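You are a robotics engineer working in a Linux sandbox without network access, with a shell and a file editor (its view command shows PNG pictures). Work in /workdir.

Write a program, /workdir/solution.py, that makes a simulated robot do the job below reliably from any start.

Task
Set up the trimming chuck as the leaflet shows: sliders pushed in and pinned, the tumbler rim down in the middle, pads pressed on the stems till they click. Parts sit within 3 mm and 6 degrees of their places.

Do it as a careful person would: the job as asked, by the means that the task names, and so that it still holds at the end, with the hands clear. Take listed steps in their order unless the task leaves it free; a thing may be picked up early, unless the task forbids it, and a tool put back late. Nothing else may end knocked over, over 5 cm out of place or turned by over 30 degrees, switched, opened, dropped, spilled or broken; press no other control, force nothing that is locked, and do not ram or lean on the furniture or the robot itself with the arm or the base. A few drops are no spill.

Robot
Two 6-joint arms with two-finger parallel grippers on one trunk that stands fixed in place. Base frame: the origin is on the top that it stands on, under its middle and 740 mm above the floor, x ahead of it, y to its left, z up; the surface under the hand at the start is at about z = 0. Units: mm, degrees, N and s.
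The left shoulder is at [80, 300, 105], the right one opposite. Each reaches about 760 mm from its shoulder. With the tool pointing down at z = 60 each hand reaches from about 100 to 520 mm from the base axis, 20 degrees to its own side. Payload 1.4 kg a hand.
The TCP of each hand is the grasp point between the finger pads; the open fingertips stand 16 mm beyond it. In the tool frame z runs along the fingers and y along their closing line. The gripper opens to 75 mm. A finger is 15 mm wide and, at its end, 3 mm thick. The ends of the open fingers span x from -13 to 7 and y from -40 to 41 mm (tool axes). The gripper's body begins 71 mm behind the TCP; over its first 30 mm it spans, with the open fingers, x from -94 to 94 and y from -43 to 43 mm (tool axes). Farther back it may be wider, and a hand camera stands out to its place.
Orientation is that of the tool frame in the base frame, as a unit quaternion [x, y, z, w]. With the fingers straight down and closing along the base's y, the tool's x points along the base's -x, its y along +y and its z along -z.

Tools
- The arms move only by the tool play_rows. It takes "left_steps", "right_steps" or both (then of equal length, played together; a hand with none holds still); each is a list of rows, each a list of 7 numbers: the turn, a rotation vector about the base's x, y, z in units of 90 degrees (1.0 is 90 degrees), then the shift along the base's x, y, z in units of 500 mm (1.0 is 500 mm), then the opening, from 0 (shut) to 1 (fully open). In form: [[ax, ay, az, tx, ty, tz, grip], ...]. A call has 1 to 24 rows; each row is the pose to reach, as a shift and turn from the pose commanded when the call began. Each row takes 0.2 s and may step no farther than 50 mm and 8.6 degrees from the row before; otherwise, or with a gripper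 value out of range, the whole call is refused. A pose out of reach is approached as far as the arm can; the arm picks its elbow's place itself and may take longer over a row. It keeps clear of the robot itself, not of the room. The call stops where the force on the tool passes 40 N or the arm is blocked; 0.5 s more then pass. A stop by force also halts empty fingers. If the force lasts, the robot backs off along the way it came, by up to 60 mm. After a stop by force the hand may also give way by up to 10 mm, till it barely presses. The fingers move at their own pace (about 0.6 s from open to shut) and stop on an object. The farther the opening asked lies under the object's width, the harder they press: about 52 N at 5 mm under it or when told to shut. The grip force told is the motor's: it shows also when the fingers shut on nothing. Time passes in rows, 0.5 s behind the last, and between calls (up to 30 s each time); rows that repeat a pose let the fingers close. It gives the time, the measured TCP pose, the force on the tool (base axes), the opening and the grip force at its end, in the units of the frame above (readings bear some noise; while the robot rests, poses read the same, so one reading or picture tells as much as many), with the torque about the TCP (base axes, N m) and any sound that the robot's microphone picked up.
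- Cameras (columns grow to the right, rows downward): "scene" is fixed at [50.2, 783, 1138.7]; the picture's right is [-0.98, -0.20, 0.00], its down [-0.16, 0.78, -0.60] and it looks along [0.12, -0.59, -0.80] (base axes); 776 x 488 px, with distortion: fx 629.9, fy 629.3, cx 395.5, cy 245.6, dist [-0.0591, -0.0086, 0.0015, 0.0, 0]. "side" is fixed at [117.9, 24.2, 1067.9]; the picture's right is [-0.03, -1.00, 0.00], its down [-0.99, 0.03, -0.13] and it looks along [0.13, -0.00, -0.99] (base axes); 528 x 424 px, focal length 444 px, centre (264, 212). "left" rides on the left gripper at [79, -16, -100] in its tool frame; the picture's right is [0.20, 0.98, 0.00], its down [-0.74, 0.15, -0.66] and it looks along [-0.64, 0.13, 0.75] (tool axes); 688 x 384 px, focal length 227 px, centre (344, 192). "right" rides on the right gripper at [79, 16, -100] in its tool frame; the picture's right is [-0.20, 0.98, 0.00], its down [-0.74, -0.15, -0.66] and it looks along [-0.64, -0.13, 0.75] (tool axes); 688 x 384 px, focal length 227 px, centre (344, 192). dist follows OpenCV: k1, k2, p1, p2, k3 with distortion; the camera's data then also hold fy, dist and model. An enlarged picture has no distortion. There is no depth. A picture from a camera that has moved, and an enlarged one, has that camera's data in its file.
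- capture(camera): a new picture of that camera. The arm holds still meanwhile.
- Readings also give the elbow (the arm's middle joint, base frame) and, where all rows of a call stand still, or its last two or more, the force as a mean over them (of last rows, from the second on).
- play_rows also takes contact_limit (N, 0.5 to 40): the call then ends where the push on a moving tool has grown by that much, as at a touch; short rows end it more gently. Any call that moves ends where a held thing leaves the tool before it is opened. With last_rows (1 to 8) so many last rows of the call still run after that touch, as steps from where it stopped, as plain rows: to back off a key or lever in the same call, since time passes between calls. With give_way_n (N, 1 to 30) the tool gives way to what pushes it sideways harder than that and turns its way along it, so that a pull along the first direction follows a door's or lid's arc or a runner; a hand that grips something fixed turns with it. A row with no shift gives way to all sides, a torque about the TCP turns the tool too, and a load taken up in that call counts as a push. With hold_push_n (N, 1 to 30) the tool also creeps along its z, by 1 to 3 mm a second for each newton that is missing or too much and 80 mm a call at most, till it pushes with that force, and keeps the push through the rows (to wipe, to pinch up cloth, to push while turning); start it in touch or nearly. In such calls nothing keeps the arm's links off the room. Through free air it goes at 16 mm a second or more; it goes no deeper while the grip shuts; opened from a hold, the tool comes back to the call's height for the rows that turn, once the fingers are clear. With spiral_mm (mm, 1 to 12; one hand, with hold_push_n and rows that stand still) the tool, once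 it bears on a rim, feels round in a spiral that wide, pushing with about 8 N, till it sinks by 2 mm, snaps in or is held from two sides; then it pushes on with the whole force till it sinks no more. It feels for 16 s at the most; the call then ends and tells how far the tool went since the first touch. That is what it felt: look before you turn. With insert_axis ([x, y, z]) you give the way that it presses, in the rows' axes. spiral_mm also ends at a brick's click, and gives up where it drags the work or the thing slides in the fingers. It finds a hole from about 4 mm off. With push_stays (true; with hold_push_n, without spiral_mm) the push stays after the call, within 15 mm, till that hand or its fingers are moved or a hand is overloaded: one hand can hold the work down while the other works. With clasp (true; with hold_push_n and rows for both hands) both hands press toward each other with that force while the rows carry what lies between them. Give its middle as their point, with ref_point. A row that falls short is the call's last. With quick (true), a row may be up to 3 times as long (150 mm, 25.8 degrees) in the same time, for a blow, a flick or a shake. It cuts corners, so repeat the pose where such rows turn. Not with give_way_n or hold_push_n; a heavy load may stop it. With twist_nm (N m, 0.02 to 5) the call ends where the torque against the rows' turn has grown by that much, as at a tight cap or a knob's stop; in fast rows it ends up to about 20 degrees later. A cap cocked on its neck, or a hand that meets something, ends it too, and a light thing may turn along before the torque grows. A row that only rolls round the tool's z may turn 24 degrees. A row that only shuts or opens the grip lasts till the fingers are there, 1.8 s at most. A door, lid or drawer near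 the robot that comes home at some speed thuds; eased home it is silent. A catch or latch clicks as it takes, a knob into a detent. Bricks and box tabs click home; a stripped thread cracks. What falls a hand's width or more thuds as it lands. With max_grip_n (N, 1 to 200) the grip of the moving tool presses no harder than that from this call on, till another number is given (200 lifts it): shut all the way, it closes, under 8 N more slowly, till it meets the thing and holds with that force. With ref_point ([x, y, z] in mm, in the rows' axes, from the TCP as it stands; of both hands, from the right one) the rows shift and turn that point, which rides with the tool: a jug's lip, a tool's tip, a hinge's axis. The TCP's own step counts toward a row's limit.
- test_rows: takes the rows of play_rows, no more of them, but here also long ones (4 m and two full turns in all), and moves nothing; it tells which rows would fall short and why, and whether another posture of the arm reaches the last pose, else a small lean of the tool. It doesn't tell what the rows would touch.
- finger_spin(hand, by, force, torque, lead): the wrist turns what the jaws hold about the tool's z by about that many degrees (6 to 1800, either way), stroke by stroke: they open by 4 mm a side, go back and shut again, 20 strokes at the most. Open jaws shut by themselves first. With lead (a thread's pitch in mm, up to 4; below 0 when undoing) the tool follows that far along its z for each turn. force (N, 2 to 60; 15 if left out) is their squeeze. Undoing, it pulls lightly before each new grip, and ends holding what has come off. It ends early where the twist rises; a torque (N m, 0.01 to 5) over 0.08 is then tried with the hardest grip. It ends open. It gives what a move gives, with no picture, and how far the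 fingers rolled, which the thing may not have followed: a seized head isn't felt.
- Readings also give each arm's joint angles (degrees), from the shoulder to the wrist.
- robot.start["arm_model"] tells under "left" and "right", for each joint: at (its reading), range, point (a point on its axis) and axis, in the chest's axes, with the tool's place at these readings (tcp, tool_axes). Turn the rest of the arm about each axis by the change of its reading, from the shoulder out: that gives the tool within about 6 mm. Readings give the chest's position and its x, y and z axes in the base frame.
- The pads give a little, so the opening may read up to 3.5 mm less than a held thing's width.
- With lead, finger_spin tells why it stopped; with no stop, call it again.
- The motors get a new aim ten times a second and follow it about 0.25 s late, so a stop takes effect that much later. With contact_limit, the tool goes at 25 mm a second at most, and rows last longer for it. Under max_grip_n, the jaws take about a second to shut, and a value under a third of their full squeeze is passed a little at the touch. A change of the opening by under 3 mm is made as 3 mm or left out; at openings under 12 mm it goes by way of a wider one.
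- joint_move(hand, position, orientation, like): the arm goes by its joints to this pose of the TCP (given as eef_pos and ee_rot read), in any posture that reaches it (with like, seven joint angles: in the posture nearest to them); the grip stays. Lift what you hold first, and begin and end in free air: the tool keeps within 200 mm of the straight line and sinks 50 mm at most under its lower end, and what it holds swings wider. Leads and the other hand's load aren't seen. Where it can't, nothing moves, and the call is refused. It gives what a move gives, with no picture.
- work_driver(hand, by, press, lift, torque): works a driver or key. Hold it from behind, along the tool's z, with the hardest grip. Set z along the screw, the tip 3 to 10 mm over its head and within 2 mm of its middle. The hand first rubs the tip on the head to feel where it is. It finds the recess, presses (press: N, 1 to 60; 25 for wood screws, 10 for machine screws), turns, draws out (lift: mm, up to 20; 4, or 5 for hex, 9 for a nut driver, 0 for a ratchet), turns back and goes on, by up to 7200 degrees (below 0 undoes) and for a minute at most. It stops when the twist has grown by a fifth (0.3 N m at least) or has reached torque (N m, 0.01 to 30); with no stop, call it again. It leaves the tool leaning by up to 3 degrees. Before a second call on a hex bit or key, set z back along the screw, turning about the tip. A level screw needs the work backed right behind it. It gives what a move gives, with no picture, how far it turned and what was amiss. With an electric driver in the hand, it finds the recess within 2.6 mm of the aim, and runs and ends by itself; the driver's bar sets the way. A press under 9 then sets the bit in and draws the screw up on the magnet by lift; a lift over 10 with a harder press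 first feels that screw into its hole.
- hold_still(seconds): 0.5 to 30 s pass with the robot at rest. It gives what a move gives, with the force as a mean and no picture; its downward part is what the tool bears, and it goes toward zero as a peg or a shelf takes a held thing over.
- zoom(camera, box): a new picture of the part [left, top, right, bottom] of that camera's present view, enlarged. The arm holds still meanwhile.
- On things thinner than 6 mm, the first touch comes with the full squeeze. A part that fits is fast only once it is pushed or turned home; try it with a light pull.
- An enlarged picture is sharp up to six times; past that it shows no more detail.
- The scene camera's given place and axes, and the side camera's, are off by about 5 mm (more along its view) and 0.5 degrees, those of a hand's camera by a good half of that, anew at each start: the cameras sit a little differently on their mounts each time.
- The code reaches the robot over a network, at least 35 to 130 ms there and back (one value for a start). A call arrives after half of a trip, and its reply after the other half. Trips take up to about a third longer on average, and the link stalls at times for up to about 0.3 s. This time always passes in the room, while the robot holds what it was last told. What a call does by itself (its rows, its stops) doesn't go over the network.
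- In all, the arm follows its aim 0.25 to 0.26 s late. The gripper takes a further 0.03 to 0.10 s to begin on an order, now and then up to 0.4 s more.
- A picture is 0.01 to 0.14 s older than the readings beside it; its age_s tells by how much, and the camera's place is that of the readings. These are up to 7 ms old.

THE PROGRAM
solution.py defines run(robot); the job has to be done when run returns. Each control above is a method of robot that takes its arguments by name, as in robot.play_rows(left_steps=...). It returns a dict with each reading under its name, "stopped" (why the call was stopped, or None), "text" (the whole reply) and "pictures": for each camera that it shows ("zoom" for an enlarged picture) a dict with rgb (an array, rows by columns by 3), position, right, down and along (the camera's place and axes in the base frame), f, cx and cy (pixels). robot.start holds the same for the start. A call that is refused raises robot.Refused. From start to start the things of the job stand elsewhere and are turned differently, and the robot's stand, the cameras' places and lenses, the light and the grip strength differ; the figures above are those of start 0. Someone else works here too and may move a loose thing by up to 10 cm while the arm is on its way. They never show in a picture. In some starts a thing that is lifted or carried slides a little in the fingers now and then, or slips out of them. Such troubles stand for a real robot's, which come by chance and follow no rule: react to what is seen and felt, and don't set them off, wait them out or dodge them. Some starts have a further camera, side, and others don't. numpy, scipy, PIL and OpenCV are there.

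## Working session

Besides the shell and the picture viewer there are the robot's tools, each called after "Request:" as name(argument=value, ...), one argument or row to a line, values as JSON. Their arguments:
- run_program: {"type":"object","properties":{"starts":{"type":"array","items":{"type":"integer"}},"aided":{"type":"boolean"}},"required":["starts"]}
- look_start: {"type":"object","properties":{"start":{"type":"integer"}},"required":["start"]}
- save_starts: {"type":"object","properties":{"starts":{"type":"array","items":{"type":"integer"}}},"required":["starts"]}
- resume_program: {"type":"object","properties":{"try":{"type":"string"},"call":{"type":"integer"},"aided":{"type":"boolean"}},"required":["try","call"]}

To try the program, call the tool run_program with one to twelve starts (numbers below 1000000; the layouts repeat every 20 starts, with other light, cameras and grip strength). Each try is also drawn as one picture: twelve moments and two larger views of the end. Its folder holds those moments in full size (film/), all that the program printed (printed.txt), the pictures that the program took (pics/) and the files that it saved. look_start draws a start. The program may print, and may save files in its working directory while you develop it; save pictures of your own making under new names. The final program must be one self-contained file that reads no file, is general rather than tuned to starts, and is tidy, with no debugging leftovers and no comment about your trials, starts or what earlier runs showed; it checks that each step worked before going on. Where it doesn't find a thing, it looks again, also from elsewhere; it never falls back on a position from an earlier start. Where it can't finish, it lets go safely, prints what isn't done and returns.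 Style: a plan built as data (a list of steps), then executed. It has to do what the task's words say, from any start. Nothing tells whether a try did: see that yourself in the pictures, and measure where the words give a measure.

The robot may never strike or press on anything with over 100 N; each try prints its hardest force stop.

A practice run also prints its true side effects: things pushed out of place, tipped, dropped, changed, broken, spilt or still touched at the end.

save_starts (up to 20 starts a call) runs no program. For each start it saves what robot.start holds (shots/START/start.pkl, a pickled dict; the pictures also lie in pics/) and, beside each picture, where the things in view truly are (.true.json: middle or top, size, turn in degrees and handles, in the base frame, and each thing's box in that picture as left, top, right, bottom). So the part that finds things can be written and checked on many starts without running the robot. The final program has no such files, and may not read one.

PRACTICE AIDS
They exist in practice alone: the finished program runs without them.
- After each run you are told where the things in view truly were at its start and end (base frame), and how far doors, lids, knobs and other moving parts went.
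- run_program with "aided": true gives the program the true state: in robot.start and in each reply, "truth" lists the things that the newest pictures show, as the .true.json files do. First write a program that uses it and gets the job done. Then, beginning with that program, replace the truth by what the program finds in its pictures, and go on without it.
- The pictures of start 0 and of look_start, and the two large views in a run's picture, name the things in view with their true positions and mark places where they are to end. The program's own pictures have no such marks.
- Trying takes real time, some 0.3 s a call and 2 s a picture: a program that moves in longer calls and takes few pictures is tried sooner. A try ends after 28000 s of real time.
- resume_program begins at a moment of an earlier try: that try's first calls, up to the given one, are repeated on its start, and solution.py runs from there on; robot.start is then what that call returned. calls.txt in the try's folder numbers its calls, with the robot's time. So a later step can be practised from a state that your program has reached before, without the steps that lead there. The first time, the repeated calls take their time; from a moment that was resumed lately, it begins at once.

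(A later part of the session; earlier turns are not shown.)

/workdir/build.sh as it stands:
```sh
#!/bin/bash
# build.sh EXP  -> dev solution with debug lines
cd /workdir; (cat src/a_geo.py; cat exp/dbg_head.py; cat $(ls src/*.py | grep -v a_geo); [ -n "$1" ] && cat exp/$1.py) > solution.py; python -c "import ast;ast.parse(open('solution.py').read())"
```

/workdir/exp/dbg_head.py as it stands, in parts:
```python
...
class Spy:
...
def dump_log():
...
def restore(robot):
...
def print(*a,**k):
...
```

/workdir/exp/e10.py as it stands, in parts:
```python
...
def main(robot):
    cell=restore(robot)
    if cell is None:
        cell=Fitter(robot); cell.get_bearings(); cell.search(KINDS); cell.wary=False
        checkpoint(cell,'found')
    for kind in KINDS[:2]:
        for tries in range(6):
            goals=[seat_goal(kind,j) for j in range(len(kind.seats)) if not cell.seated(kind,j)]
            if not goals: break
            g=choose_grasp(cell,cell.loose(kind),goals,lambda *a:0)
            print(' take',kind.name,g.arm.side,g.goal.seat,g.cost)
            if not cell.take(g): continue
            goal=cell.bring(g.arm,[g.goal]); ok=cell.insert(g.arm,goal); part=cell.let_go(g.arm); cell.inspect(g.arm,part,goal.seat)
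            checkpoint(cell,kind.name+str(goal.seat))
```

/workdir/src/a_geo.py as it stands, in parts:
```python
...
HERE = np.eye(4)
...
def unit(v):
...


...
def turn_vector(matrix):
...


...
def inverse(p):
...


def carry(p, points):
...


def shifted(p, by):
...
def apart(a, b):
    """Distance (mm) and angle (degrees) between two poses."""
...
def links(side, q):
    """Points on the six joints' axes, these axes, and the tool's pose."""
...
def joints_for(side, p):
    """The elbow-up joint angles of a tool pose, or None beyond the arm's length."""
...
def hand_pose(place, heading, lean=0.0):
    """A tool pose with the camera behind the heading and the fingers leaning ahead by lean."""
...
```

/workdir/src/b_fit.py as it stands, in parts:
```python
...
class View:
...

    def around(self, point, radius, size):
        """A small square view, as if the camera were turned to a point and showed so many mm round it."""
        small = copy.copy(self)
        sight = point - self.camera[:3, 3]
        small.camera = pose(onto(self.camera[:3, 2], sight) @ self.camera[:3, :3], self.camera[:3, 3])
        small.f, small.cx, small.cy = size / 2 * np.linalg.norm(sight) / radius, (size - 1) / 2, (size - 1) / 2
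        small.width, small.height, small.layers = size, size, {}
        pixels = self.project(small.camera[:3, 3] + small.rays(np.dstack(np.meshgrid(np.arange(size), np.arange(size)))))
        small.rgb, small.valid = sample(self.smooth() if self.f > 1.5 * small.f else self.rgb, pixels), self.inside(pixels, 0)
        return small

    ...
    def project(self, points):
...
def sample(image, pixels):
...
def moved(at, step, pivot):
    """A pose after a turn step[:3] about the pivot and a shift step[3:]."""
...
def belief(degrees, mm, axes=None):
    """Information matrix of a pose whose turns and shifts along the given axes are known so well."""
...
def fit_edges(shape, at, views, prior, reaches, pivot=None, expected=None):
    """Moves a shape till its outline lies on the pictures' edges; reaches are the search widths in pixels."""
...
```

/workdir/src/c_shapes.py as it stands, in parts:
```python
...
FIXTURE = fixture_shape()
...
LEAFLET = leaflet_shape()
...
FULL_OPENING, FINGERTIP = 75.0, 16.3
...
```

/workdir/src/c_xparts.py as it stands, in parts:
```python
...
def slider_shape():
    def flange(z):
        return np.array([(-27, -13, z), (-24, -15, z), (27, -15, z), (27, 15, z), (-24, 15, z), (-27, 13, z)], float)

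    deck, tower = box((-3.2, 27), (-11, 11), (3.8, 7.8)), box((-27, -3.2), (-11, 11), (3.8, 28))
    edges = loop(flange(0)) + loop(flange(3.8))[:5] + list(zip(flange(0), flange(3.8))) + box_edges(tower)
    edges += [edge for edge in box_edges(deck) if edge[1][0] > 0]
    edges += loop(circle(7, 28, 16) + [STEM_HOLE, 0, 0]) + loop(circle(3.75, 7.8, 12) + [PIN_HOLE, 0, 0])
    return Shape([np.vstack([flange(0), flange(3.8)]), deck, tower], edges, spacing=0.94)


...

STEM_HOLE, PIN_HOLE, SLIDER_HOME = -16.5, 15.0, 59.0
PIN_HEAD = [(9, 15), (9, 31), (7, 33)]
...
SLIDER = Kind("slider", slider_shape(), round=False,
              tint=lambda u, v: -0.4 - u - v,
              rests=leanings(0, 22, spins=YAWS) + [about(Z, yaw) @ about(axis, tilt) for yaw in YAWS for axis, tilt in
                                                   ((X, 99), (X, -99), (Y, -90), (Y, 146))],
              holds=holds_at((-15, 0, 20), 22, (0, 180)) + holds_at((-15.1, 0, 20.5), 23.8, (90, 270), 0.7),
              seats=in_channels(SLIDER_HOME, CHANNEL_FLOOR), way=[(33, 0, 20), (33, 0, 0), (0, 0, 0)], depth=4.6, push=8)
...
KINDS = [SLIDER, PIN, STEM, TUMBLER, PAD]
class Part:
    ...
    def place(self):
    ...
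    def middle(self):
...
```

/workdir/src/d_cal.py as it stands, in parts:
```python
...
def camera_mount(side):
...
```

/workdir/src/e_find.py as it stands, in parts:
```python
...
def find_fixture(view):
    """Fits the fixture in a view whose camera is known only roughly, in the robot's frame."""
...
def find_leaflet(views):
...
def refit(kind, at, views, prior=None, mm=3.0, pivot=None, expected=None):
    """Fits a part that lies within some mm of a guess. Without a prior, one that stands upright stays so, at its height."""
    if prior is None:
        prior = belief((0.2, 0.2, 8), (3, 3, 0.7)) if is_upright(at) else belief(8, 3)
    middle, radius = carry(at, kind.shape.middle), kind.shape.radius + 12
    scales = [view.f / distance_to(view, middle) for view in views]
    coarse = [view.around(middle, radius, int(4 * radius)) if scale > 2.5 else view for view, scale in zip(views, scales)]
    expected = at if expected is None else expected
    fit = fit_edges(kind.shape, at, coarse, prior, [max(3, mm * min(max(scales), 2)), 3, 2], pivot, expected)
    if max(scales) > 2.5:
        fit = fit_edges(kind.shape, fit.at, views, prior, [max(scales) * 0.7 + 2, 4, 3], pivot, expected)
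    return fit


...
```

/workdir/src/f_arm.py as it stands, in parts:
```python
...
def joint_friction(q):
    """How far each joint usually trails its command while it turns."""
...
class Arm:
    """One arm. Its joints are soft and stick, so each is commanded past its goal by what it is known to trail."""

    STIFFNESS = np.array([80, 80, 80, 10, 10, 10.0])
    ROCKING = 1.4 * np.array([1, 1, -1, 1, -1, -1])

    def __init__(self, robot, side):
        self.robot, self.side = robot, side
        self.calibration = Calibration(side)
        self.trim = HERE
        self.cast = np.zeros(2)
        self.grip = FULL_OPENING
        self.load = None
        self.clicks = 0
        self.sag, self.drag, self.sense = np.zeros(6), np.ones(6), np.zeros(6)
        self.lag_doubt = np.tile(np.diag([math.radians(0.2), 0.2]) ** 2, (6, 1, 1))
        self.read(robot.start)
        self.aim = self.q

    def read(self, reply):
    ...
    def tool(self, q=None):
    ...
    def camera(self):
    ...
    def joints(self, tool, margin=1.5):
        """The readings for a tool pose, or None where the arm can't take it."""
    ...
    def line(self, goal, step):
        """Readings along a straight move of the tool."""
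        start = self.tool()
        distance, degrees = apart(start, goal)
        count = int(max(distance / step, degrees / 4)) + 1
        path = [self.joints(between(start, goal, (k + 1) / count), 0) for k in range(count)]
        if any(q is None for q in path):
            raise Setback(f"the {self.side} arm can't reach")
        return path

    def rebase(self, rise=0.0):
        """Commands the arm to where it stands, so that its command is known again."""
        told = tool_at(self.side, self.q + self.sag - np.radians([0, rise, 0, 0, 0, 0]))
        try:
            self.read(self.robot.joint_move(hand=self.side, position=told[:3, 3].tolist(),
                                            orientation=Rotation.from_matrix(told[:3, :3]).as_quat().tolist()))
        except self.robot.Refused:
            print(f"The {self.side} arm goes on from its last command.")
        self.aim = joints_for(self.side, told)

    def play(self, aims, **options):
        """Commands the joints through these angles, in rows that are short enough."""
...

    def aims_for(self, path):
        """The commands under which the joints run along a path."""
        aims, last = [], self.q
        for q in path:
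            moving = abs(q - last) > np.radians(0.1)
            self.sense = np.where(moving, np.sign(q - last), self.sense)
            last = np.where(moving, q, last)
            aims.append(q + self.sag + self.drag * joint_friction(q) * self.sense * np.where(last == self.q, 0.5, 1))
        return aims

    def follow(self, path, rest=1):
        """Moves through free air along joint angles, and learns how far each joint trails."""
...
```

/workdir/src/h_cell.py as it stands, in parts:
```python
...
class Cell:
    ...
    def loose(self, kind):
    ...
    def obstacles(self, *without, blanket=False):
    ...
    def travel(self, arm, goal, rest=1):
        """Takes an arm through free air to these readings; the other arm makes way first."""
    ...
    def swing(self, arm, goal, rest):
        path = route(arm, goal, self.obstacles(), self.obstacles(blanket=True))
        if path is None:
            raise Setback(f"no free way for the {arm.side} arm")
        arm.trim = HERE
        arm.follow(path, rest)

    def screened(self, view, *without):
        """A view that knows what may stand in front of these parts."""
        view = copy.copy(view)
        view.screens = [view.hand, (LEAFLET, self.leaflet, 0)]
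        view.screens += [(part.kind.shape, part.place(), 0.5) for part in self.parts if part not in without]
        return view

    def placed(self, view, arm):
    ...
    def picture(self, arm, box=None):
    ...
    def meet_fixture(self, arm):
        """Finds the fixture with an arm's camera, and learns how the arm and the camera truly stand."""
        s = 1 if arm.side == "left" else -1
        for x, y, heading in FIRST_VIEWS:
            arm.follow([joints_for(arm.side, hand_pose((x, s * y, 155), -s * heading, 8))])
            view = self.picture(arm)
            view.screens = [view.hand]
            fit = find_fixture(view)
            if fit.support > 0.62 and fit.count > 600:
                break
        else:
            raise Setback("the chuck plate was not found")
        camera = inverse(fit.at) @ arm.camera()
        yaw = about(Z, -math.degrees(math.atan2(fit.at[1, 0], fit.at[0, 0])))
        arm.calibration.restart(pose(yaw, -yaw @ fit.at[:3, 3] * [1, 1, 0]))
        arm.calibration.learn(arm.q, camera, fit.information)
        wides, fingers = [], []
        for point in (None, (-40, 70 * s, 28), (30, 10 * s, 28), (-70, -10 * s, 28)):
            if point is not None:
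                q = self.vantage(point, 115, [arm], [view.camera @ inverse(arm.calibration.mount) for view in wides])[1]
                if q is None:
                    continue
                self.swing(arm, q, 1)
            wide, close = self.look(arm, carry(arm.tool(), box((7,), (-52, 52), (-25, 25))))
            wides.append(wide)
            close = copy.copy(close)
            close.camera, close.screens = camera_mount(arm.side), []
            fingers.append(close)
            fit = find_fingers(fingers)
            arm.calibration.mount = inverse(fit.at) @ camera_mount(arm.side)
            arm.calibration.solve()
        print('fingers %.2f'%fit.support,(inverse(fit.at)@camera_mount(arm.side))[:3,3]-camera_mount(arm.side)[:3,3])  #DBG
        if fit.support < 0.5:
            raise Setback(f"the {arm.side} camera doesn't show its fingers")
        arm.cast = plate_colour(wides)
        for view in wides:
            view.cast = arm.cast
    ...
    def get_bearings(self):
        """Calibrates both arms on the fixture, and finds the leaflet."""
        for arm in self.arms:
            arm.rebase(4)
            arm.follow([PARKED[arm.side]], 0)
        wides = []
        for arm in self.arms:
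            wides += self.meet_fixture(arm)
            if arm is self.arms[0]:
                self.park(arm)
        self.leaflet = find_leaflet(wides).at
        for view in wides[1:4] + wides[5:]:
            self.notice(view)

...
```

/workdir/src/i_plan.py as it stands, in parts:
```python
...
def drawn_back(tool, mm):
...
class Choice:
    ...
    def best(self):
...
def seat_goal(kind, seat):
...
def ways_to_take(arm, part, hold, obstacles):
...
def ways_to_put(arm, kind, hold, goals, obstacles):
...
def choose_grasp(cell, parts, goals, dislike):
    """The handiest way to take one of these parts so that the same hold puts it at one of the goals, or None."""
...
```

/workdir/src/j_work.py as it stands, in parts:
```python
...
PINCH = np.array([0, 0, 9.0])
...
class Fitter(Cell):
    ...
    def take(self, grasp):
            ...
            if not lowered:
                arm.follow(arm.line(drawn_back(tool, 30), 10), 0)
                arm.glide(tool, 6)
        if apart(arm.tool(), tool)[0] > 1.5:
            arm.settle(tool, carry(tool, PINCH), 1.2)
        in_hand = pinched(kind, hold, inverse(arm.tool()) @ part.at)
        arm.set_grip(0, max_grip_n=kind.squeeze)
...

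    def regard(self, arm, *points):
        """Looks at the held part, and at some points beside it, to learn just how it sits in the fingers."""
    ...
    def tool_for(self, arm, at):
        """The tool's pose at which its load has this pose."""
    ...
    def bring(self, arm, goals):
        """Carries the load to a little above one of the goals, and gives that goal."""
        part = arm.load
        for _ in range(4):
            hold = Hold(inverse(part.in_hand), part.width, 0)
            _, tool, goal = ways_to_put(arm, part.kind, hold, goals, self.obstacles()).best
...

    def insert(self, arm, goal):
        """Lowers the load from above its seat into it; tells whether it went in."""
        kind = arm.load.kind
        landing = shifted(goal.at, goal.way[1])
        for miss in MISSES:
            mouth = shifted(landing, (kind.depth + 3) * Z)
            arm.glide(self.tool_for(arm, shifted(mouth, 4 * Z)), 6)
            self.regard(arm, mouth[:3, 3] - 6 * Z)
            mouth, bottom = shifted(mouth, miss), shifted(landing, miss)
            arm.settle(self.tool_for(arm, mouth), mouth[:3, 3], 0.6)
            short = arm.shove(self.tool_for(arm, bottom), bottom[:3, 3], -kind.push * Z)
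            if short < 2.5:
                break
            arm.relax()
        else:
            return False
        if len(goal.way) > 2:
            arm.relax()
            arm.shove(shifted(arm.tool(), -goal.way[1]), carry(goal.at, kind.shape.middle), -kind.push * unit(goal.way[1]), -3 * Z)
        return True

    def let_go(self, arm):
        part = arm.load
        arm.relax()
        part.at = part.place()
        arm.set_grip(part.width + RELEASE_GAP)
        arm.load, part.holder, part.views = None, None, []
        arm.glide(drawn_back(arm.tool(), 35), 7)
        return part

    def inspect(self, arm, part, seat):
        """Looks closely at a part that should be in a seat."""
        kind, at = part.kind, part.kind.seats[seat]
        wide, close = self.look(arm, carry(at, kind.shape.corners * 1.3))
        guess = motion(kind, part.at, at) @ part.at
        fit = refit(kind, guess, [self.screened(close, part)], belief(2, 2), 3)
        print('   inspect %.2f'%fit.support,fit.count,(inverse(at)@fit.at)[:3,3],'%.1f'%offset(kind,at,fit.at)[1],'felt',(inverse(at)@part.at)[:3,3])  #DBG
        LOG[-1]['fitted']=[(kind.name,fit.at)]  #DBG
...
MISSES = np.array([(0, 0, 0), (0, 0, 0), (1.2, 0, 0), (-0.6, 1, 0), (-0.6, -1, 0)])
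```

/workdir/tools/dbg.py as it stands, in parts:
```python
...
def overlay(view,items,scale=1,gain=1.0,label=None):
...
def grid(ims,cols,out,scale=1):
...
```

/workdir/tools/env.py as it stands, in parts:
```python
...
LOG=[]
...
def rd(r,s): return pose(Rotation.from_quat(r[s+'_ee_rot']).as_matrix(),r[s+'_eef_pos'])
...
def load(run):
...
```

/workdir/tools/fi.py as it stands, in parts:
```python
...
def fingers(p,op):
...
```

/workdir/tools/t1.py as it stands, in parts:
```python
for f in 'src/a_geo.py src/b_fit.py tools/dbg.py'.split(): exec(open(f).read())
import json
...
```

```bash
cd /workdir && cat > tools/cv.py <<'EOF'
# cv.py RUN first last [scale] : close views with fitted outlines (by look index); w = wide
exec(open('tools/env.py').read())
lg=[l for l in load(sys.argv[1]) if 'views' in l]; K={k.name:k for k in KINDS}
idx=eval('np.r_[%s]'%sys.argv[2]); wide='w' in sys.argv[3:]; plain='p' in sys.argv[3:]; ims=[]
for i in idx:
    if i>=len(lg): break
    l=lg[i]; v=l['views'][0 if wide else -1]
    items=[(K[n].shape,at) for n,at in l.get('fitted',[])]+([(K[n].shape,at) for n,at,*_ in l['parts']] if wide else [])
    if 'f' in sys.argv[3:]: items.append((FIXTURE,HERE))
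    im=overlay(v,[] if plain else items,label='%d #%d %s reg %.2f'%(i,l['n'],l['side'][0],l['fit']['support']),gain=1.3)
    ims.append(cv2.resize(im,(688,384),interpolation=cv2.INTER_AREA))
print(len(lg),v.rgb.shape); grid(ims,3 if len(ims)>4 else 2,'v/a.png',.8 if len(ims)>4 else 1)
EOF
python tools/cv.py 015 9:21
```

```text
19 (384, 688, 3)
```

View /workdir/v/a.png

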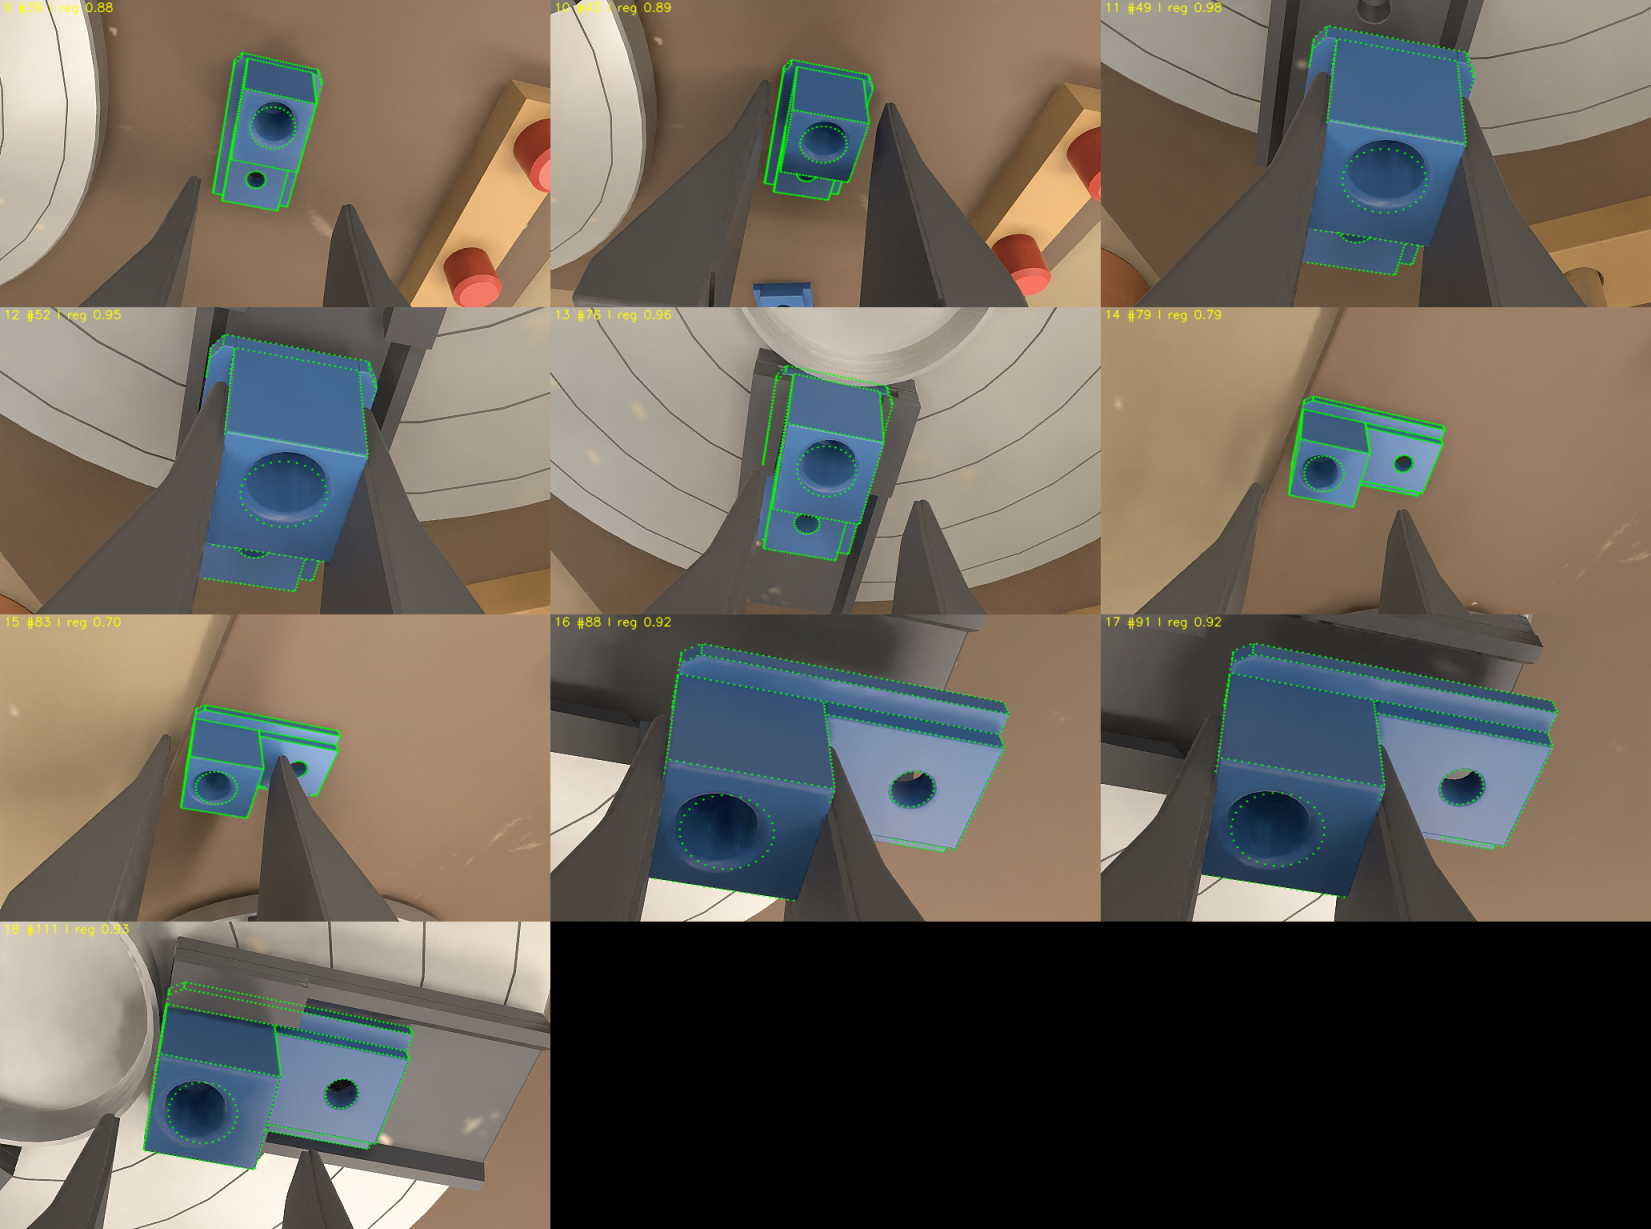

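```bash
cd /workdir && cat > tools/rect.py <<'EOF'
exec(open('tools/env.py').read())
def rect(v,at,z,cx,cy,half,px=20,gain=1.6,axes='xy'):
    g=np.arange(-half,half,1/px); xx,yy=np.meshgrid(g+cx,g+cy); P=np.dstack([xx,yy,np.full_like(xx,z)] if axes=='xy' else [xx,np.full_like(xx,z),yy[::-1]])
    im=sample(v.rgb,v.project(carry(at,P))); im=(255*(im/255.)**(1/gain)).astype(np.uint8)
    for k in range(-int(half),int(half)+1):
        u=int((k+half)*px); L=14 if k%5==0 else 5; c=int(half*px)
        cv2.line(im,(u,c-L),(u,c+L),(255,255,0),1); cv2.line(im,(c-L,u),(c+L,u),(255,255,0),1)
    return im
if __name__=='__main__':
    lg=[l for l in load('015') if 'views' in l]
    grid([rect(lg[i]['views'][1],lg[i]['fitted'][0][1],z,cx,0,11) for i,z,cx in((12,28,-17),(16,28,-17),(17,26.5,-17),(17,7.8,15))],4,'v/a.png')
EOF
python tools/rect.py
```

```text
(no output)
```

View /workdir/v/a.png

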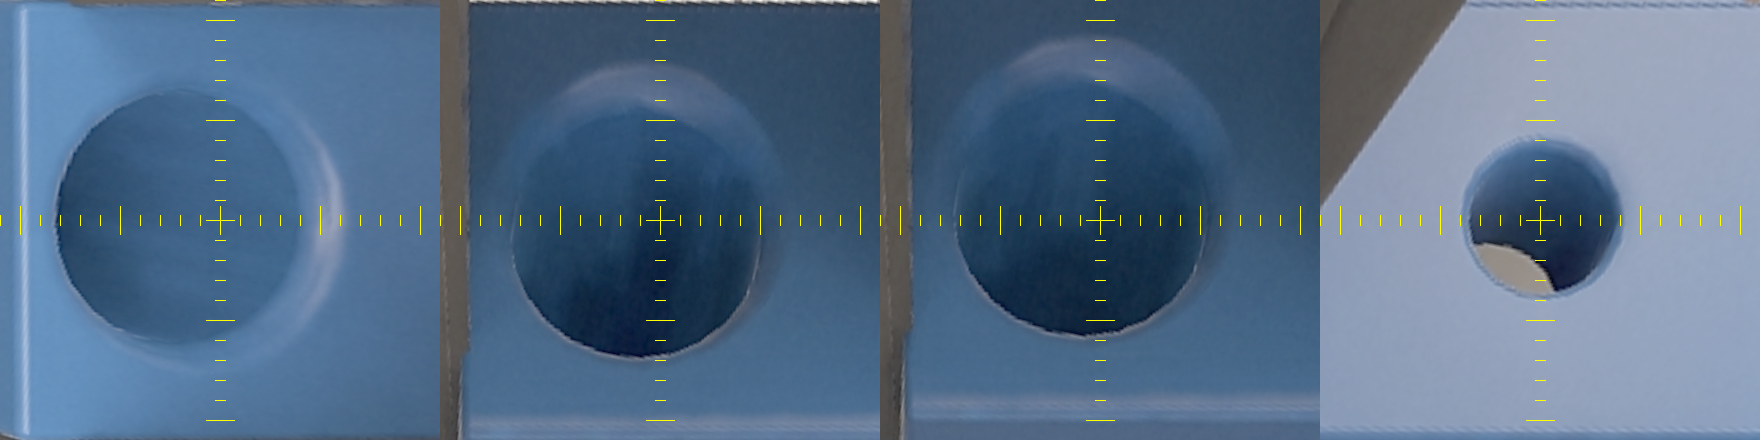

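```bash
cd /workdir && python - <<'EOF'
exec(open('tools/env.py').read())
C=pickle.load(open('runs/015_start1/calls.pkl','rb'))
print([t for t in C[51][3]['truth']][:1] if 'truth' in C[51][3] else C[51][3].keys())
print(C[52][3].keys())
lg=[l for l in load('015') if 'views' in l]
for i in range(8,19):
    l=lg[i]; g=l['guess']; c=l['views'][0].camera
    print(i,l['n'],'cam',c[:3,3]-g[:3,3],np.degrees(turn_vector(c@inverse(g))),'at tcp',carry(c@inverse(g),l['tool'][:3,3])-l['tool'][:3,3],np.degrees(l['q']))
for c in C[46:62]:
    if 'left_eef_pos' in c[3]: print(c[0],c[1],c[3]['time_s'],c[3]['left_eef_pos'],np.degrees(joints_for('left',rd(c[3],'left'))))
EOF
```

```text
[{'name': 'jaw slider', 'centre': [488.0, 234.0, 26.0], 'size': [54.0, 30.0, 28.0], 'yaw': -165.0, 'tilt': 0, 'foot_top_z': [12.0, 40.0]}]
dict_keys(['stopped', 'text', 'time_s', 'left_eef_pos', 'left_ee_rot', 'left_ft_force', 'left_wrist_torque', 'left_opening', 'left_grip_force', 'left_joint angles', 'left_elbow', 'right_eef_pos', 'right_ee_rot', 'right_ft_force', 'right_wrist_torque', 'right_opening', 'right_grip_force', 'right_joint angles', 'right_elbow', "left joints allow a turn about the tool's z of", 'chest position', 'chest axes', 'truth'])
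8 35 cam [2.75 3.01 0.28] [ 0.33 -0.18  0.12] at tcp [3.2  3.68 0.05] [  9.48  17.13 -11.13  -8.83  -4.16 -53.83]
9 39 cam [0.18 1.81 0.23] [-0.17 -0.23  0.1 ] at tcp [0.54 1.67 0.51] [-13.06  16.82   3.38 -18.95   2.17  15.03]
10 43 cam [-0.23  0.09  0.33] [0.06 0.08 0.1 ] at tcp [-0.4   0.32  0.24] [-13.53  18.86  13.29 -29.99   2.41  15.3 ]
11 49 cam [ 0.41  0.71 -0.25] [0.06 0.25 0.1 ] at tcp [ 0.12  0.76 -0.22] [-56.5   36.87 -25.33 -10.43   2.7  -62.55]
12 52 cam [-1.14 -1.57 -0.3 ] [ 0.11 -0.03 -0.2 ] at tcp [-1.35 -1.28 -0.46] [-55.48  36.22 -21.31 -12.92   1.27 -62.75]
13 76 cam [-0.03 -0.26 -0.23] [-0.13  0.   -0.04] at tcp [-0.09 -0.47 -0.05] [-50.85  32.02 -20.41 -11.01   0.66 -67.04]
14 79 cam [-0.66  0.18 -1.15] [-0.44 -0.15 -0.11] at tcp [-0.54 -0.63 -0.51] [-33.49 -10.79  33.66 -20.9    2.91 -42.41]
15 83 cam [-0.25 -0.1   0.4 ] [ 0.06  0.1  -0.11] at tcp [-0.56 -0.06  0.27] [-33.6   -6.58  41.37 -32.36   2.51 -43.44]
16 88 cam [-0.24 -0.2  -0.86] [ 0.32 -0.29 -0.13] at tcp [ 0.39  0.22 -0.27] [-28.76  16.94   4.91 -19.35   2.37  60.28]
17 91 cam [-0.37  0.44 -0.17] [0.18 0.01 0.02] at tcp [-0.39  0.76 -0.02] [-28.61  16.79   7.23 -21.94   1.48  60.21]
18 111 cam [0.22 0.   0.29] [-0.17  0.03  0.01] at tcp [ 0.17 -0.28  0.11] [-31.17  22.62  -5.82 -14.88   1.48  62.51]
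47 play_rows 76.5 [322.9, -12.3, 88.1] [-56.5   36.87 -25.33 -10.43   2.7  -62.55]
50 play_rows 78.4 [321.8, -5.1, 74.4] [-55.48  36.22 -21.31 -12.92   1.27 -62.75]
53 play_rows 80.0 [321.7, -5.1, 71.8] [-55.48  36.11 -20.56 -13.68   1.27 -62.65]
54 play_rows 80.8 [323.1, -5.8, 78.5] [-55.36  36.23 -22.31 -12.16   1.16 -63.28]
55 play_rows 82.4 [323.1, -6.1, 71.2] [-55.31  36.3  -20.8  -13.85   1.03 -62.83]
56 play_rows 83.2 [323.2, -8.0, 79.8] [-55.55  36.37 -22.85 -12.1    1.24 -62.94]
57 play_rows 84.9 [325.6, -8.2, 75.6] [-55.23  36.45 -22.09 -13.29   1.11 -63.01]
58 play_rows 85.7 [321.2, -5.4, 76.0] [-55.53  36.32 -21.85 -12.37   1.17 -62.7 ]
59 play_rows 87.1 [322.8, -7.4, 73.3] [-55.53  35.71 -20.36 -14.4    1.21 -62.87]
60 play_rows 88.9 [322.5, -6.6, 65.5] [-55.5   35.86 -18.8  -15.87   1.22 -62.74]
61 play_rows 89.9 [323.4, -7.3, 65.0] [-55.47  36.35 -19.45 -15.48   1.24 -63.02]
62 play_rows 92.1 [323.6, -6.2, 64.0] [-55.26  36.23 -19.08 -15.73   1.01 -62.88]
```

```bash
cd /workdir && sed -i 's/STEM_HOLE, PIN_HOLE, SLIDER_HOME = -16.5/STEM_HOLE, PIN_HOLE, SLIDER_HOME = -18.0/; s/    edges += loop(circle(7, 28, 16) + \[STEM_HOLE, 0, 0\]) + loop(circle(3.75, 7.8, 12)/    edges += loop(circle(3.8, 7.8, 12)/' src/c_xparts.py
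cat > exp/e11.py <<'EOF'
def run(robot):
    try: main(Spy(robot))
    finally: dump_log()
def main(robot):
    cell=restore(robot); a=cell.arms[0]; rng=np.random.default_rng(0)
    sg=np.array([1,1,-1,1,-1,-1.])
    for n,p in enumerate((hand_pose((-45,-78,85),-120,0),hand_pose((-37,64,80),20,0),hand_pose((74,0,85),-40,12))):
        cell.travel(a,a.joints(p)); a.trim=HERE; a.sag=np.zeros(6); a.drag=np.ones(6)
        for tag in 'ABCDE':
            for k in range(9):
                goal=shifted(p,rng.uniform(-2,2,3)); g=a.joints(goal); top=a.joints(shifted(goal,10*Z)); fr=joint_friction(g)
                a.play([a.joints(shifted(goal,10*Z+rng.uniform(-3,3,3)))+np.radians(rng.uniform(-1,1,6))*[.3,0,0,0,1,1]])
                if tag=='A': al=a.aims_for(a.line(goal,1.5)); a.play(al+al[-1:])
                if tag=='B': a.play([q+sg*fr*1.4*(-1)**i for i,q in enumerate(np.linspace(top,g,10))]+[g+sg*fr*.8,g])
                if tag=='C': a.play([g]+[g+sg*fr*m*(-1)**i for i,m in enumerate(np.linspace(2.6,.7,12))]+[g])
                if tag=='D':
                    s=np.where(abs(g-top)>np.radians(.7),np.sign(g-top),sg); st=g-s*np.maximum(abs(g-top),np.radians([.7,1,1,1,1,1]))
                    a.play([st-s*fr]*2+[q+s*fr for q in np.linspace(st,g,8)]+[g+s*fr])
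                if tag=='E': a.play([g]+[g+sg*fr*m*(-1)**i for i,m in enumerate(np.linspace(2,.8,7)) for _ in(0,1)]+[g])
                w=cell.picture(a); told=a.tool()
                fit=fit_edges(FIXTURE,HERE,[w],belief(.5,2),[5,3,2],w.camera[:3,3]); true=inverse(fit.at)@told
                LOG.append(dict(tag=tag+str(n),told=carry(told,[0,0,25])-carry(goal,[0,0,25]),true=carry(true,[0,0,25])-carry(goal,[0,0,25]),lag=g-a.q,rot=turn_vector(inverse(fit.at))))
EOF
./build.sh e11; echo "runs/015_start1/ck_found.pkl 35" > resume.txt; sed -n 30,38p runs/015_start1/calls.txt | cut -c1-100
cat > tools/st11.py <<'EOF'
exec(open('tools/env.py').read())
lg=load(sys.argv[1]); tags=list(dict.fromkeys(l['tag'] for l in lg))
for t in tags:
    L=[l for l in lg if l['tag']==t]; A=np.array([l['told'] for l in L]); B=np.array([l['true'] for l in L])
    print(t,'told',A.mean(0),A.std(0),'true',B.mean(0),B.std(0),'diff sd',(A-B).std(0))
EOF
```

```text
30 44.7 s play_rows
31 45.9 s play_rows
32 46.0 s capture
33 46.1 s zoom
34 56.3 s play_rows
35 56.4 s capture
36 59.1 s play_rows
37 61.9 s play_rows
38 62.0 s capture
```

Request:
resume_program(
  try="015_start1",
  call=35,
)

```text
start 1: the program ran to its end; ended at 620 s after 411 calls; force stops 0; side effects: none; picture: runs/016_start1/film.png
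truly, at the start (base frame, mm): jaw slider middle [488.0, 234.0, 26.0], turned -165.0 degrees; locking pin middle [445.0, 315.0, 30.0], turned -90.0 degrees; jaw stem middle [445.0, -125.0, 42.0], turned -90.0 degrees; jaw slider middle [360.0, 225.0, 26.0], turned 0.0 degrees; locking pin middle [390.0, 315.0, 30.0], turned -90.0 degrees; jaw stem middle [395.0, -125.0, 42.0], turned -90.0 degrees; jaw slider middle [244.0, 226.0, 26.0], turned 11.0 degrees; locking pin middle [335.0, 315.0, 30.0], turned -90.0 degrees; jaw stem middle [345.0, -125.0, 42.0], turned -90.0 degrees; upturned tumbler middle [175.0, -100.0, 43.0], turned 138.0 degrees; jaw pad middle [478.0, -255.0, 22.0], turned -180.0 degrees; jaw pad middle [315.0, -259.0, 22.0], turned -73.0 degrees; jaw pad middle [314.0, -205.0, 22.0], turned 90.0 degrees; chuck plate middle [355.0, 50.0, 28.0], turned -90.0 degrees; chuck board middle [355.0, 50.0, 14.0], turned -90.0 degrees; chuck leaflet middle [637.0, 82.0, 133.0], turned -91.0 degrees
truly, at the end (base frame, mm): jaw slider middle [488.0, 234.0, 26.0], turned -165.0 degrees; locking pin middle [445.0, 315.0, 30.0], turned -90.0 degrees; jaw stem middle [445.0, -125.0, 42.0], turned -90.0 degrees; jaw slider middle [360.0, 225.0, 26.0], turned 0.0 degrees; locking pin middle [390.0, 315.0, 30.0], turned -90.0 degrees; jaw stem middle [395.0, -125.0, 42.0], turned -90.0 degrees; jaw slider middle [244.0, 226.0, 26.0], turned 11.0 degrees; locking pin middle [335.0, 315.0, 30.0], turned -90.0 degrees; jaw stem middle [345.0, -125.0, 42.0], turned -90.0 degrees; upturned tumbler middle [175.0, -100.0, 43.0], turned 138.0 degrees; jaw pad middle [478.0, -255.0, 22.0], turned -180.0 degrees; jaw pad middle [315.0, -259.0, 22.0], turned -73.0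 degrees; jaw pad middle [314.0, -205.0, 22.0], turned 90.0 degrees; chuck plate middle [355.0, 50.0, 28.0], turned -90.0 degrees; chuck board middle [355.0, 50.0, 14.0], turned -90.0 degrees; chuck leaflet middle [637.0, 82.0, 133.0], turned -91.0 degrees
```

```bash
cd /workdir && ls runs | tail -2; python tools/st11.py 016
```

```text
015_start1
016_start1
A0 told [-1.12 -0.13 -0.43] [0.43 0.48 1.05] true [-1.32  0.5  -2.19] [0.51 0.49 0.98] diff sd [0.25 0.3  0.25]
B0 told [-0.64  0.23  0.43] [0.48 0.56 0.79] true [-1.49  0.03 -1.22] [0.43 0.62 0.83] diff sd [0.25 0.26 0.14]
C0 told [-0.62  0.46 -1.56] [0.38 0.77 0.83] true [-0.91  0.56 -3.27] [0.45 0.67 0.78] diff sd [0.1  0.24 0.12]
D0 told [-0.19  0.61 -2.34] [0.45 0.47 0.52] true [-1.72  0.16 -3.84] [0.41 0.48 0.52] diff sd [0.12 0.1  0.1 ]
E0 told [-0.78  0.07 -1.29] [0.49 0.38 0.78] true [-1.61 -0.02 -3.05] [0.72 0.24 0.83] diff sd [0.29 0.26 0.1 ]
A1 told [-0.96  0.16 -0.98] [0.56 0.95 0.89] true [-0.26  2.01 -0.55] [0.42 0.71 0.89] diff sd [0.46 0.73 0.14]
B1 told [-0.23 -0.2   0.92] [0.59 0.34 0.47] true [0.49 1.62 1.32] [0.67 0.32 0.48] diff sd [0.18 0.24 0.14]
C1 told [-0.92  0.02 -0.45] [0.36 0.35 0.37] true [ 0.09  1.83 -0.13] [0.44 0.38 0.35] diff sd [0.21 0.25 0.16]
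D1 told [-0.74  1.   -1.1 ] [0.48 0.39 0.45] true [-0.47  2.13 -0.61] [0.43 0.38 0.32] diff sd [0.14 0.1  0.16]
E1 told [-0.46  0.08 -0.05] [0.37 0.5  0.46] true [0.1  1.64 0.28] [0.4  0.5  0.37] diff sd [0.22 0.28 0.18]
A2 told [-0.8   0.39 -0.85] [0.43 1.05 1.79] true [-0.9   1.81 -2.22] [0.56 0.93 1.64] diff sd [0.66 0.88 0.2 ]
B2 told [0.41 0.78 0.86] [0.57 0.48 0.52] true [ 0.17  2.01 -0.57] [0.47 0.49 0.55] diff sd [0.39 0.47 0.16]
C2 told [-0.62  0.77 -0.38] [0.46 0.5  0.67] true [-0.47  2.56 -1.84] [0.51 0.38 0.67] diff sd [0.19 0.29 0.28]
D2 told [-0.05  1.62 -3.12] [0.41 0.56 1.02] true [-0.73  2.31 -4.36] [0.49 0.63 1.13] diff sd [0.11 0.15 0.38]
E2 told [ 0.09  0.85 -0.16] [0.68 0.75 1.49] true [-0.07  2.33 -1.57] [0.67 0.79 1.5 ] diff sd [0.27 0.36 0.13]
```

```bash
cd /workdir
cat >> tools/env.py <<'EOF'
def loadck(path):
    import types; m=types.ModuleType('<run_path>'); m.__dict__.update(globals()); sys.modules['<run_path>']=m
    class FR: n=0
    class Up(pickle.Unpickler):
        def persistent_load(s,p):
            if p=='robot': return FR()
            if p in('layers','reply'): return {}
            k=[k for k in KINDS if k.name==p[1:]][0]; return k if p[0]=='K' else k.shape
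    return Up(open(glob.glob('/workdir/runs/%s*/ck_%s.pkl'%path)[0],'rb')).load()
EOF
python - <<'EOF'
exec(open('tools/env.py').read())
cell=loadck(('015','slider1')); a=cell.arms[0]; p=cell.loose(SLIDER)[0]; print(p.at, cell.leaflet[:3,3], np.degrees(a.calibration.x[:6]))
for h in sorted(SLIDER.holds,key=lambda h:h.cost)[:26]:
    t=ways_to_take(a,p,h,cell.obstacles(p)); u=ways_to_put(a,SLIDER,h,[seat_goal(SLIDER,0)],cell.obstacles(p))
    f=lambda T:None if a.calibration.joints(T) is None else np.degrees(a.calibration.joints(T)).round()
    if t.ranked or u.ranked: print('%.1f take %.1f %.1f put %.1f %.1f'%(h.cost,t.bound,t.best[0],u.bound,u.best[0]),f(drawn_back(p.at@h.tool,48)),f(shifted(SLIDER.seats[0]@h.tool,(33,0,20))))
EOF
```

```text
[[ -0.97   0.26   0.   132.63]
 [ -0.26  -0.97   0.   184.7 ]
 [  0.     0.     1.    11.2 ]
 [  0.     0.     0.     1.  ]] [147.73 -25.51  -0.  ] [ 2.34 -0.54  0.11 -2.   -2.72 -2.32]
0.0 take inf inf put 1.3 inf [ -11.   33.  -19.  -12.    2. -152.] None
0.1 take inf inf put 0.6 2.8 [  -9.   48.  -45.    8.   -1. -155.] [-33.  45. -39. -12.   8.  35.]
0.1 take 0.5 inf put inf inf [ -8.  42. -34. -15.   6.  25.] [ -35.   45.  -40.    5.   -3. -144.]
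0.4 take inf inf put 0.7 4.6 None [-36.  34. -20. -28.  14.  36.]
0.4 take 0.5 inf put inf inf [-11.  29. -12. -33.  11.  26.] None
0.7 take 1.1 inf put inf inf [-13.  52. -52.   2.   2. -60.] [-29.  38. -26. -10.   2. 121.]
0.7 take 1.3 inf put 0.9 inf [ -3.  40. -30.  -8.   2. 110.] [-38.  56. -59.   5.   3. -50.]
0.8 take 0.8 inf put inf inf [ -9.  44. -37.  -8.  -7. -64.] [-33.  45. -40.   2.  11. 125.]
0.8 take 1.2 inf put inf inf [  1.  36. -21. -15.  -7. 106.] None
0.8 take 2.1 inf put 0.7 1.6 [ -8.  46. -42.   2.  12. 115.] [-35.  45. -39.  -9.  -6. -53.]
1.0 take inf inf put 0.9 inf None [-38.  26.  -5. -43.  20.  36.]
1.0 take 0.8 inf put inf inf [-13.  19.   5. -49.  16.  26.] None
1.1 take 0.9 inf put inf inf [ -4.  38. -27. -15. -16. -68.] [-36.  58. -62.  19.  19. 129.]
1.1 take 1.3 inf put inf inf [  6.  34. -15. -20. -17. 101.] None
1.1 take inf inf put 0.8 1.7 [-13.  58. -63.  16.  20. 121.] [-32.  37. -26. -20. -14. -55.]
1.5 take inf inf put 1.8 inf [ -11.   33.  -19.  -11.    2. -152.] None
```

```bash
cd /workdir && python - <<'EOF'
p='src/f_arm.py'; s=open(p).read()
s=s.replace('''        self.sag, self.drag, self.sense = np.zeros(6), np.ones(6), np.zeros(6)
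        self.lag_doubt = np.tile(np.diag([math.radians(0.2), 0.2]) ** 2, (6, 1, 1))
        self.read(robot.start)
        self.aim = self.q
''','''        self.sag, self.sense = np.zeros(6), np.zeros(6)
        self.read(robot.start)
        self.aim = self.meant = self.q
''')
s=s.replace('''"""One arm. Its joints are soft and stick, so each is commanded past its goal by what it is known to trail."""''','''"""One arm: q is what its joints read, meant is where they should be, and aim is their command.

    The joints are soft and stick, so each is commanded past its goal by what it is known to trail."""''')
s=s.replace("        start = self.tool()\n        distance, degrees = apart(start, goal)","        start = self.tool(self.meant)\n        distance, degrees = apart(start, goal)")
s=s.replace("        self.aim = joints_for(self.side, told)\n","        self.aim = self.meant = joints_for(self.side, told)\n")
a=s.index('    def aims_for(')
s=s[:a]+'''    def follow(self, path, rest=1, lead=0.0):
        """Moves along joint angles, and waits some rows at their end."""
        aims = []
        for q in path:
            moving = abs(q - self.meant) > math.radians(0.08)
            self.sense = np.where(moving, np.sign(q - self.meant), self.sense)
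            self.meant = np.where(moving, q, self.meant)
            aims.append(q + self.sag + joint_friction(q) * self.sense + lead)
        self.play(aims + aims[-1:] * rest)

    def glide(self, goal, step=10, rest=1):
        self.follow(self.line(goal, step), rest)

    def approach(self, goal, point, trust):
        """Comes down on a goal with a slight turn about a point, and gives by how much it misses that point.

        All joints slide all the way, so they always end on the same side of their play and friction.
        The miss is made up for from now on, by the share that trust gives."""
        end = self.line(goal, math.inf)[-1]
        axes = self.calibration.links(end)[1]
        twists = [np.radians([pitch, 1.2, roll]) @ axes[3:] for pitch in (0, 1.2, -1.2) for roll in (1.2, -1.2)]
        starts = [q for q in (self.joints(moved(goal, np.r_[twist, 8 * Z], point), 0) for twist in twists) if q is not None]
        start = max(starts, key=lambda q: min(0.016, *abs(end - q) * [1.8, 1, 1, 1, 1, 1]), default=end)
        self.follow([start, start, *np.linspace(start, end, 8)[1:]])
        self.sag = self.sag + trust * np.clip(end - self.q, -0.012, 0.012)
        print('     approach',carry(self.tool() @ inverse(goal), point) - point,np.degrees(end-start))  #DBG
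        return carry(self.tool() @ inverse(goal), point) - point

    def settle(self, goal, point, tolerance):
        """Comes down on a goal again and again till a point that rides with the tool is near enough."""
        for attempt in range(5):
            miss = self.approach(goal, point, 0.45 if attempt < 2 else 0.3)
            if math.hypot(miss[0], miss[1]) < tolerance * (1 + attempt / 5) and abs(miss[2]) < tolerance + 1.5:
                break

    def lead_for(self, force, point):
        """How far to command each joint past its place so that the tool pushes at a point with a force."""
        points, axes, _ = self.calibration.links(self.q)
        return np.cross(axes, point - points) @ force / 1000 / self.STIFFNESS

    def short_of(self, goal, along):
        return (goal[:3, 3] - self.tool()[:3, 3]) @ unit(along)

    def press(self, goal, point, push, bearing=0.0):
        """Pushes at a point in the tool frame with a force, rocking a little, and keeps to the force's line through a goal."""
        self.meant = self.line(shifted(goal, -self.short_of(goal, push) * unit(push)), math.inf)[-1]
        self.sense = np.zeros(6)
        steady = self.meant + self.sag + self.lead_for(push + bearing, carry(self.tool(), point))
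        rise = np.linspace(self.aim, steady, int(abs(steady - self.aim).max() / 0.02) + 2)[1:]
        self.play([*rise, *(steady + sign * self.ROCKING * joint_friction(self.q) for sign in (1, -1, 1, -1, 0.5, 0))])
        print('     press %.1f N short %.1f'%(np.linalg.norm(push),self.short_of(goal,push)),self.tool()[:3,3]-goal[:3,3],self.reply[self.side+'_ft_force'],self.clicks)  #DBG
        return self.short_of(goal, push)

    def relax(self):
        """Takes the push off the tool where it stands."""
        self.meant, self.sense = self.q, np.zeros(6)
        self.play(list(np.linspace(self.aim, self.q, int(abs(self.aim - self.q).max() / 0.03) + 2)[1:]))

    def set_grip(self, opening, **options):
        self.grip = float(np.clip(opening, 0, FULL_OPENING))
        self.play([self.aim] * 3, **options)
'''
open(p,'w').write(s)

p='src/h_cell.py'; s=open(p).read()
s=s.replace("        arm.trim = HERE\n        arm.follow","        arm.trim, arm.sag = HERE, np.zeros(6)\n        arm.follow")
s=s.replace("        self.leaflet = find_leaflet(wides).at\n","        self.leaflet = find_leaflet([view.behind(view.hand) for view in wides]).at\n")
s=s.replace("            view = self.picture(arm)\n            view.screens = [view.hand]\n            fit = find_fixture(view)\n","            view = self.picture(arm)\n            fit = find_fixture(view.behind(view.hand))\n")
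s=s.replace('''        view = copy.copy(view)
        view.screens = [view.hand, (LEAFLET, self.leaflet, 0)]
        view.screens += [(part.kind.shape, part.place(), 0.5) for part in self.parts if part not in without]
        return view
''','''        parts = [(part.kind.shape, part.place(), 0.3) for part in self.parts if part not in without]
        return view.behind(view.hand, (LEAFLET, self.leaflet, 0), *parts)
''')
s=s.replace('''            close = copy.copy(close)
            close.camera, close.screens = camera_mount(arm.side), []
            fingers.append(close)
''','''            fingers.append(close.behind())
            fingers[-1].camera = camera_mount(arm.side)
''')
open(p,'w').write(s)

p='src/b_fit.py'; s=open(p).read()
s=s.replace('''    def around(self''','''    def behind(self, *screens):
        """The same picture with other things in front."""
        view = copy.copy(self)
        view.screens = list(screens)
        return view

    def around(self''')
open(p,'w').write(s)

p='src/e_find.py'; s=open(p).read()
s=s.replace('''    scales = [view.f''','''    views = [view.behind(*view.screens, (FIXTURE, HERE, -1.0)) for view in views]
    scales = [view.f''')
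open(p,'w').write(s)

p='src/j_work.py'; s=open(p).read()
s=s.replace('''        if apart(arm.tool(), tool)[0] > 1.5:
            arm.settle(tool, carry(tool, PINCH), 1.2)
''','''        if np.linalg.norm(carry(arm.tool(), PINCH) - carry(tool, PINCH)) > 1.8:
            arm.settle(tool, carry(tool, PINCH), 1.2)
''').replace('''                arm.follow(arm.line(drawn_back(tool, 30), 10), 0)
                arm.glide(tool, 6)
''','''                arm.glide(drawn_back(tool, 24), rest=0)
                arm.sag = 0.5 * (arm.meant - arm.q)
                arm.glide(tool, 4)
''')
a=s.index('    def insert('); b=s.index('    def let_go(')
s=s[:a]+'''    def insert(self, arm, goal):
        """Lowers the load from above a goal into it; tells whether it went in."""
        part, kind = arm.load, arm.load.kind
        for miss in MISSES:
            landing = shifted(goal.at, goal.way[1] + miss)
            above, mouth = shifted(landing, (kind.depth + 7) * Z), shifted(landing, (kind.depth + 2.5) * Z)
            if part.place()[2, 3] > above[2, 3] + 20:
                arm.glide(self.tool_for(arm, shifted(above, 8 * Z)), 7, 0)
            arm.approach(self.tool_for(arm, above), above[:3, 3], 0.8)
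            self.regard(arm, mouth[:3, 3] - 6 * Z)
            arm.settle(self.tool_for(arm, mouth), mouth[:3, 3], 0.7)
            tool = self.tool_for(arm, landing)
            arm.glide(tool, 1.8)
            print('     slid',arm.tool()[:3,3]-tool[:3,3])  #DBG
            if arm.press(tool, part.in_hand[:3, 3], -min(kind.push, 5) * Z) < kind.depth - 2.5:
                return True
            arm.relax()
            arm.glide(shifted(arm.tool(), 8 * Z), 3, 0)
        return False

    def drive(self, arm, goal):
        """Pushes the load, which is on its way into a seat, home."""
        part, kind = arm.load, arm.load.kind
        along = -unit(goal.way[-2])
        bearing = -2.5 * Z * (along[2] > -0.5)
        tool = shifted(arm.tool(), along * (along @ (goal.at - part.place())[:3, 3]))
        if bearing.any():
            arm.relax()
            arm.follow(arm.line(tool, 3), lead=arm.lead_for(bearing, part.middle()))
        short = math.inf
        for _ in range(3):
            before, short = short, arm.press(tool, PINCH, kind.push * along, bearing)
            if short < 0 or before - short < 0.7:
                break
        arm.relax()

'''+s[b:]
s=s.replace("        part = arm.load\n        arm.relax()\n","        part = arm.load\n")
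open(p,'w').write(s)
p='exp/e10.py'; s=open(p).read()
s=s.replace("KINDS[:2]","KINDS").replace("part=cell.let_go","cell.drive(g.arm,goal); cell.regard(g.arm); print('   held at',(inverse(goal.at)@g.part.place())[:3,3]); part=cell.let_go")
s=s.replace("            g=choose_grasp(cell,cell.loose(kind),goals,lambda *a:0)\n","            g=assign(cell,cell.loose(kind),goals,lambda *a:0)\n")
open(p,'w').write(s)
open('src/i_plan.py','a').write('''

def assign(cell, parts, goals, dislike):
    """The handiest grasp out of the best way to share these parts out among these goals, or None."""
    grasps = {(part, goal): choose_grasp(cell, [part], [goal], dislike) for part in parts for goal in goals}
    count = min(len(parts), len(goals))
    sharings = [[grasps[pair] for pair in zip(some, order)] for some in itertools.combinations(parts, count)
                for order in itertools.permutations(goals, count)]
    best = min(sharings, key=lambda sharing: sum(grasp.cost if grasp else 25 for grasp in sharing))
    return min(filter(None, best), key=lambda grasp: grasp.cost, default=None)
''')
EOF
sed -i 's/t\[.yaw.\]+(90 if kind is SLIDER else 0)/t["yaw"]/' tools/pl.py
./build.sh e10
```

```text
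(no output)
```

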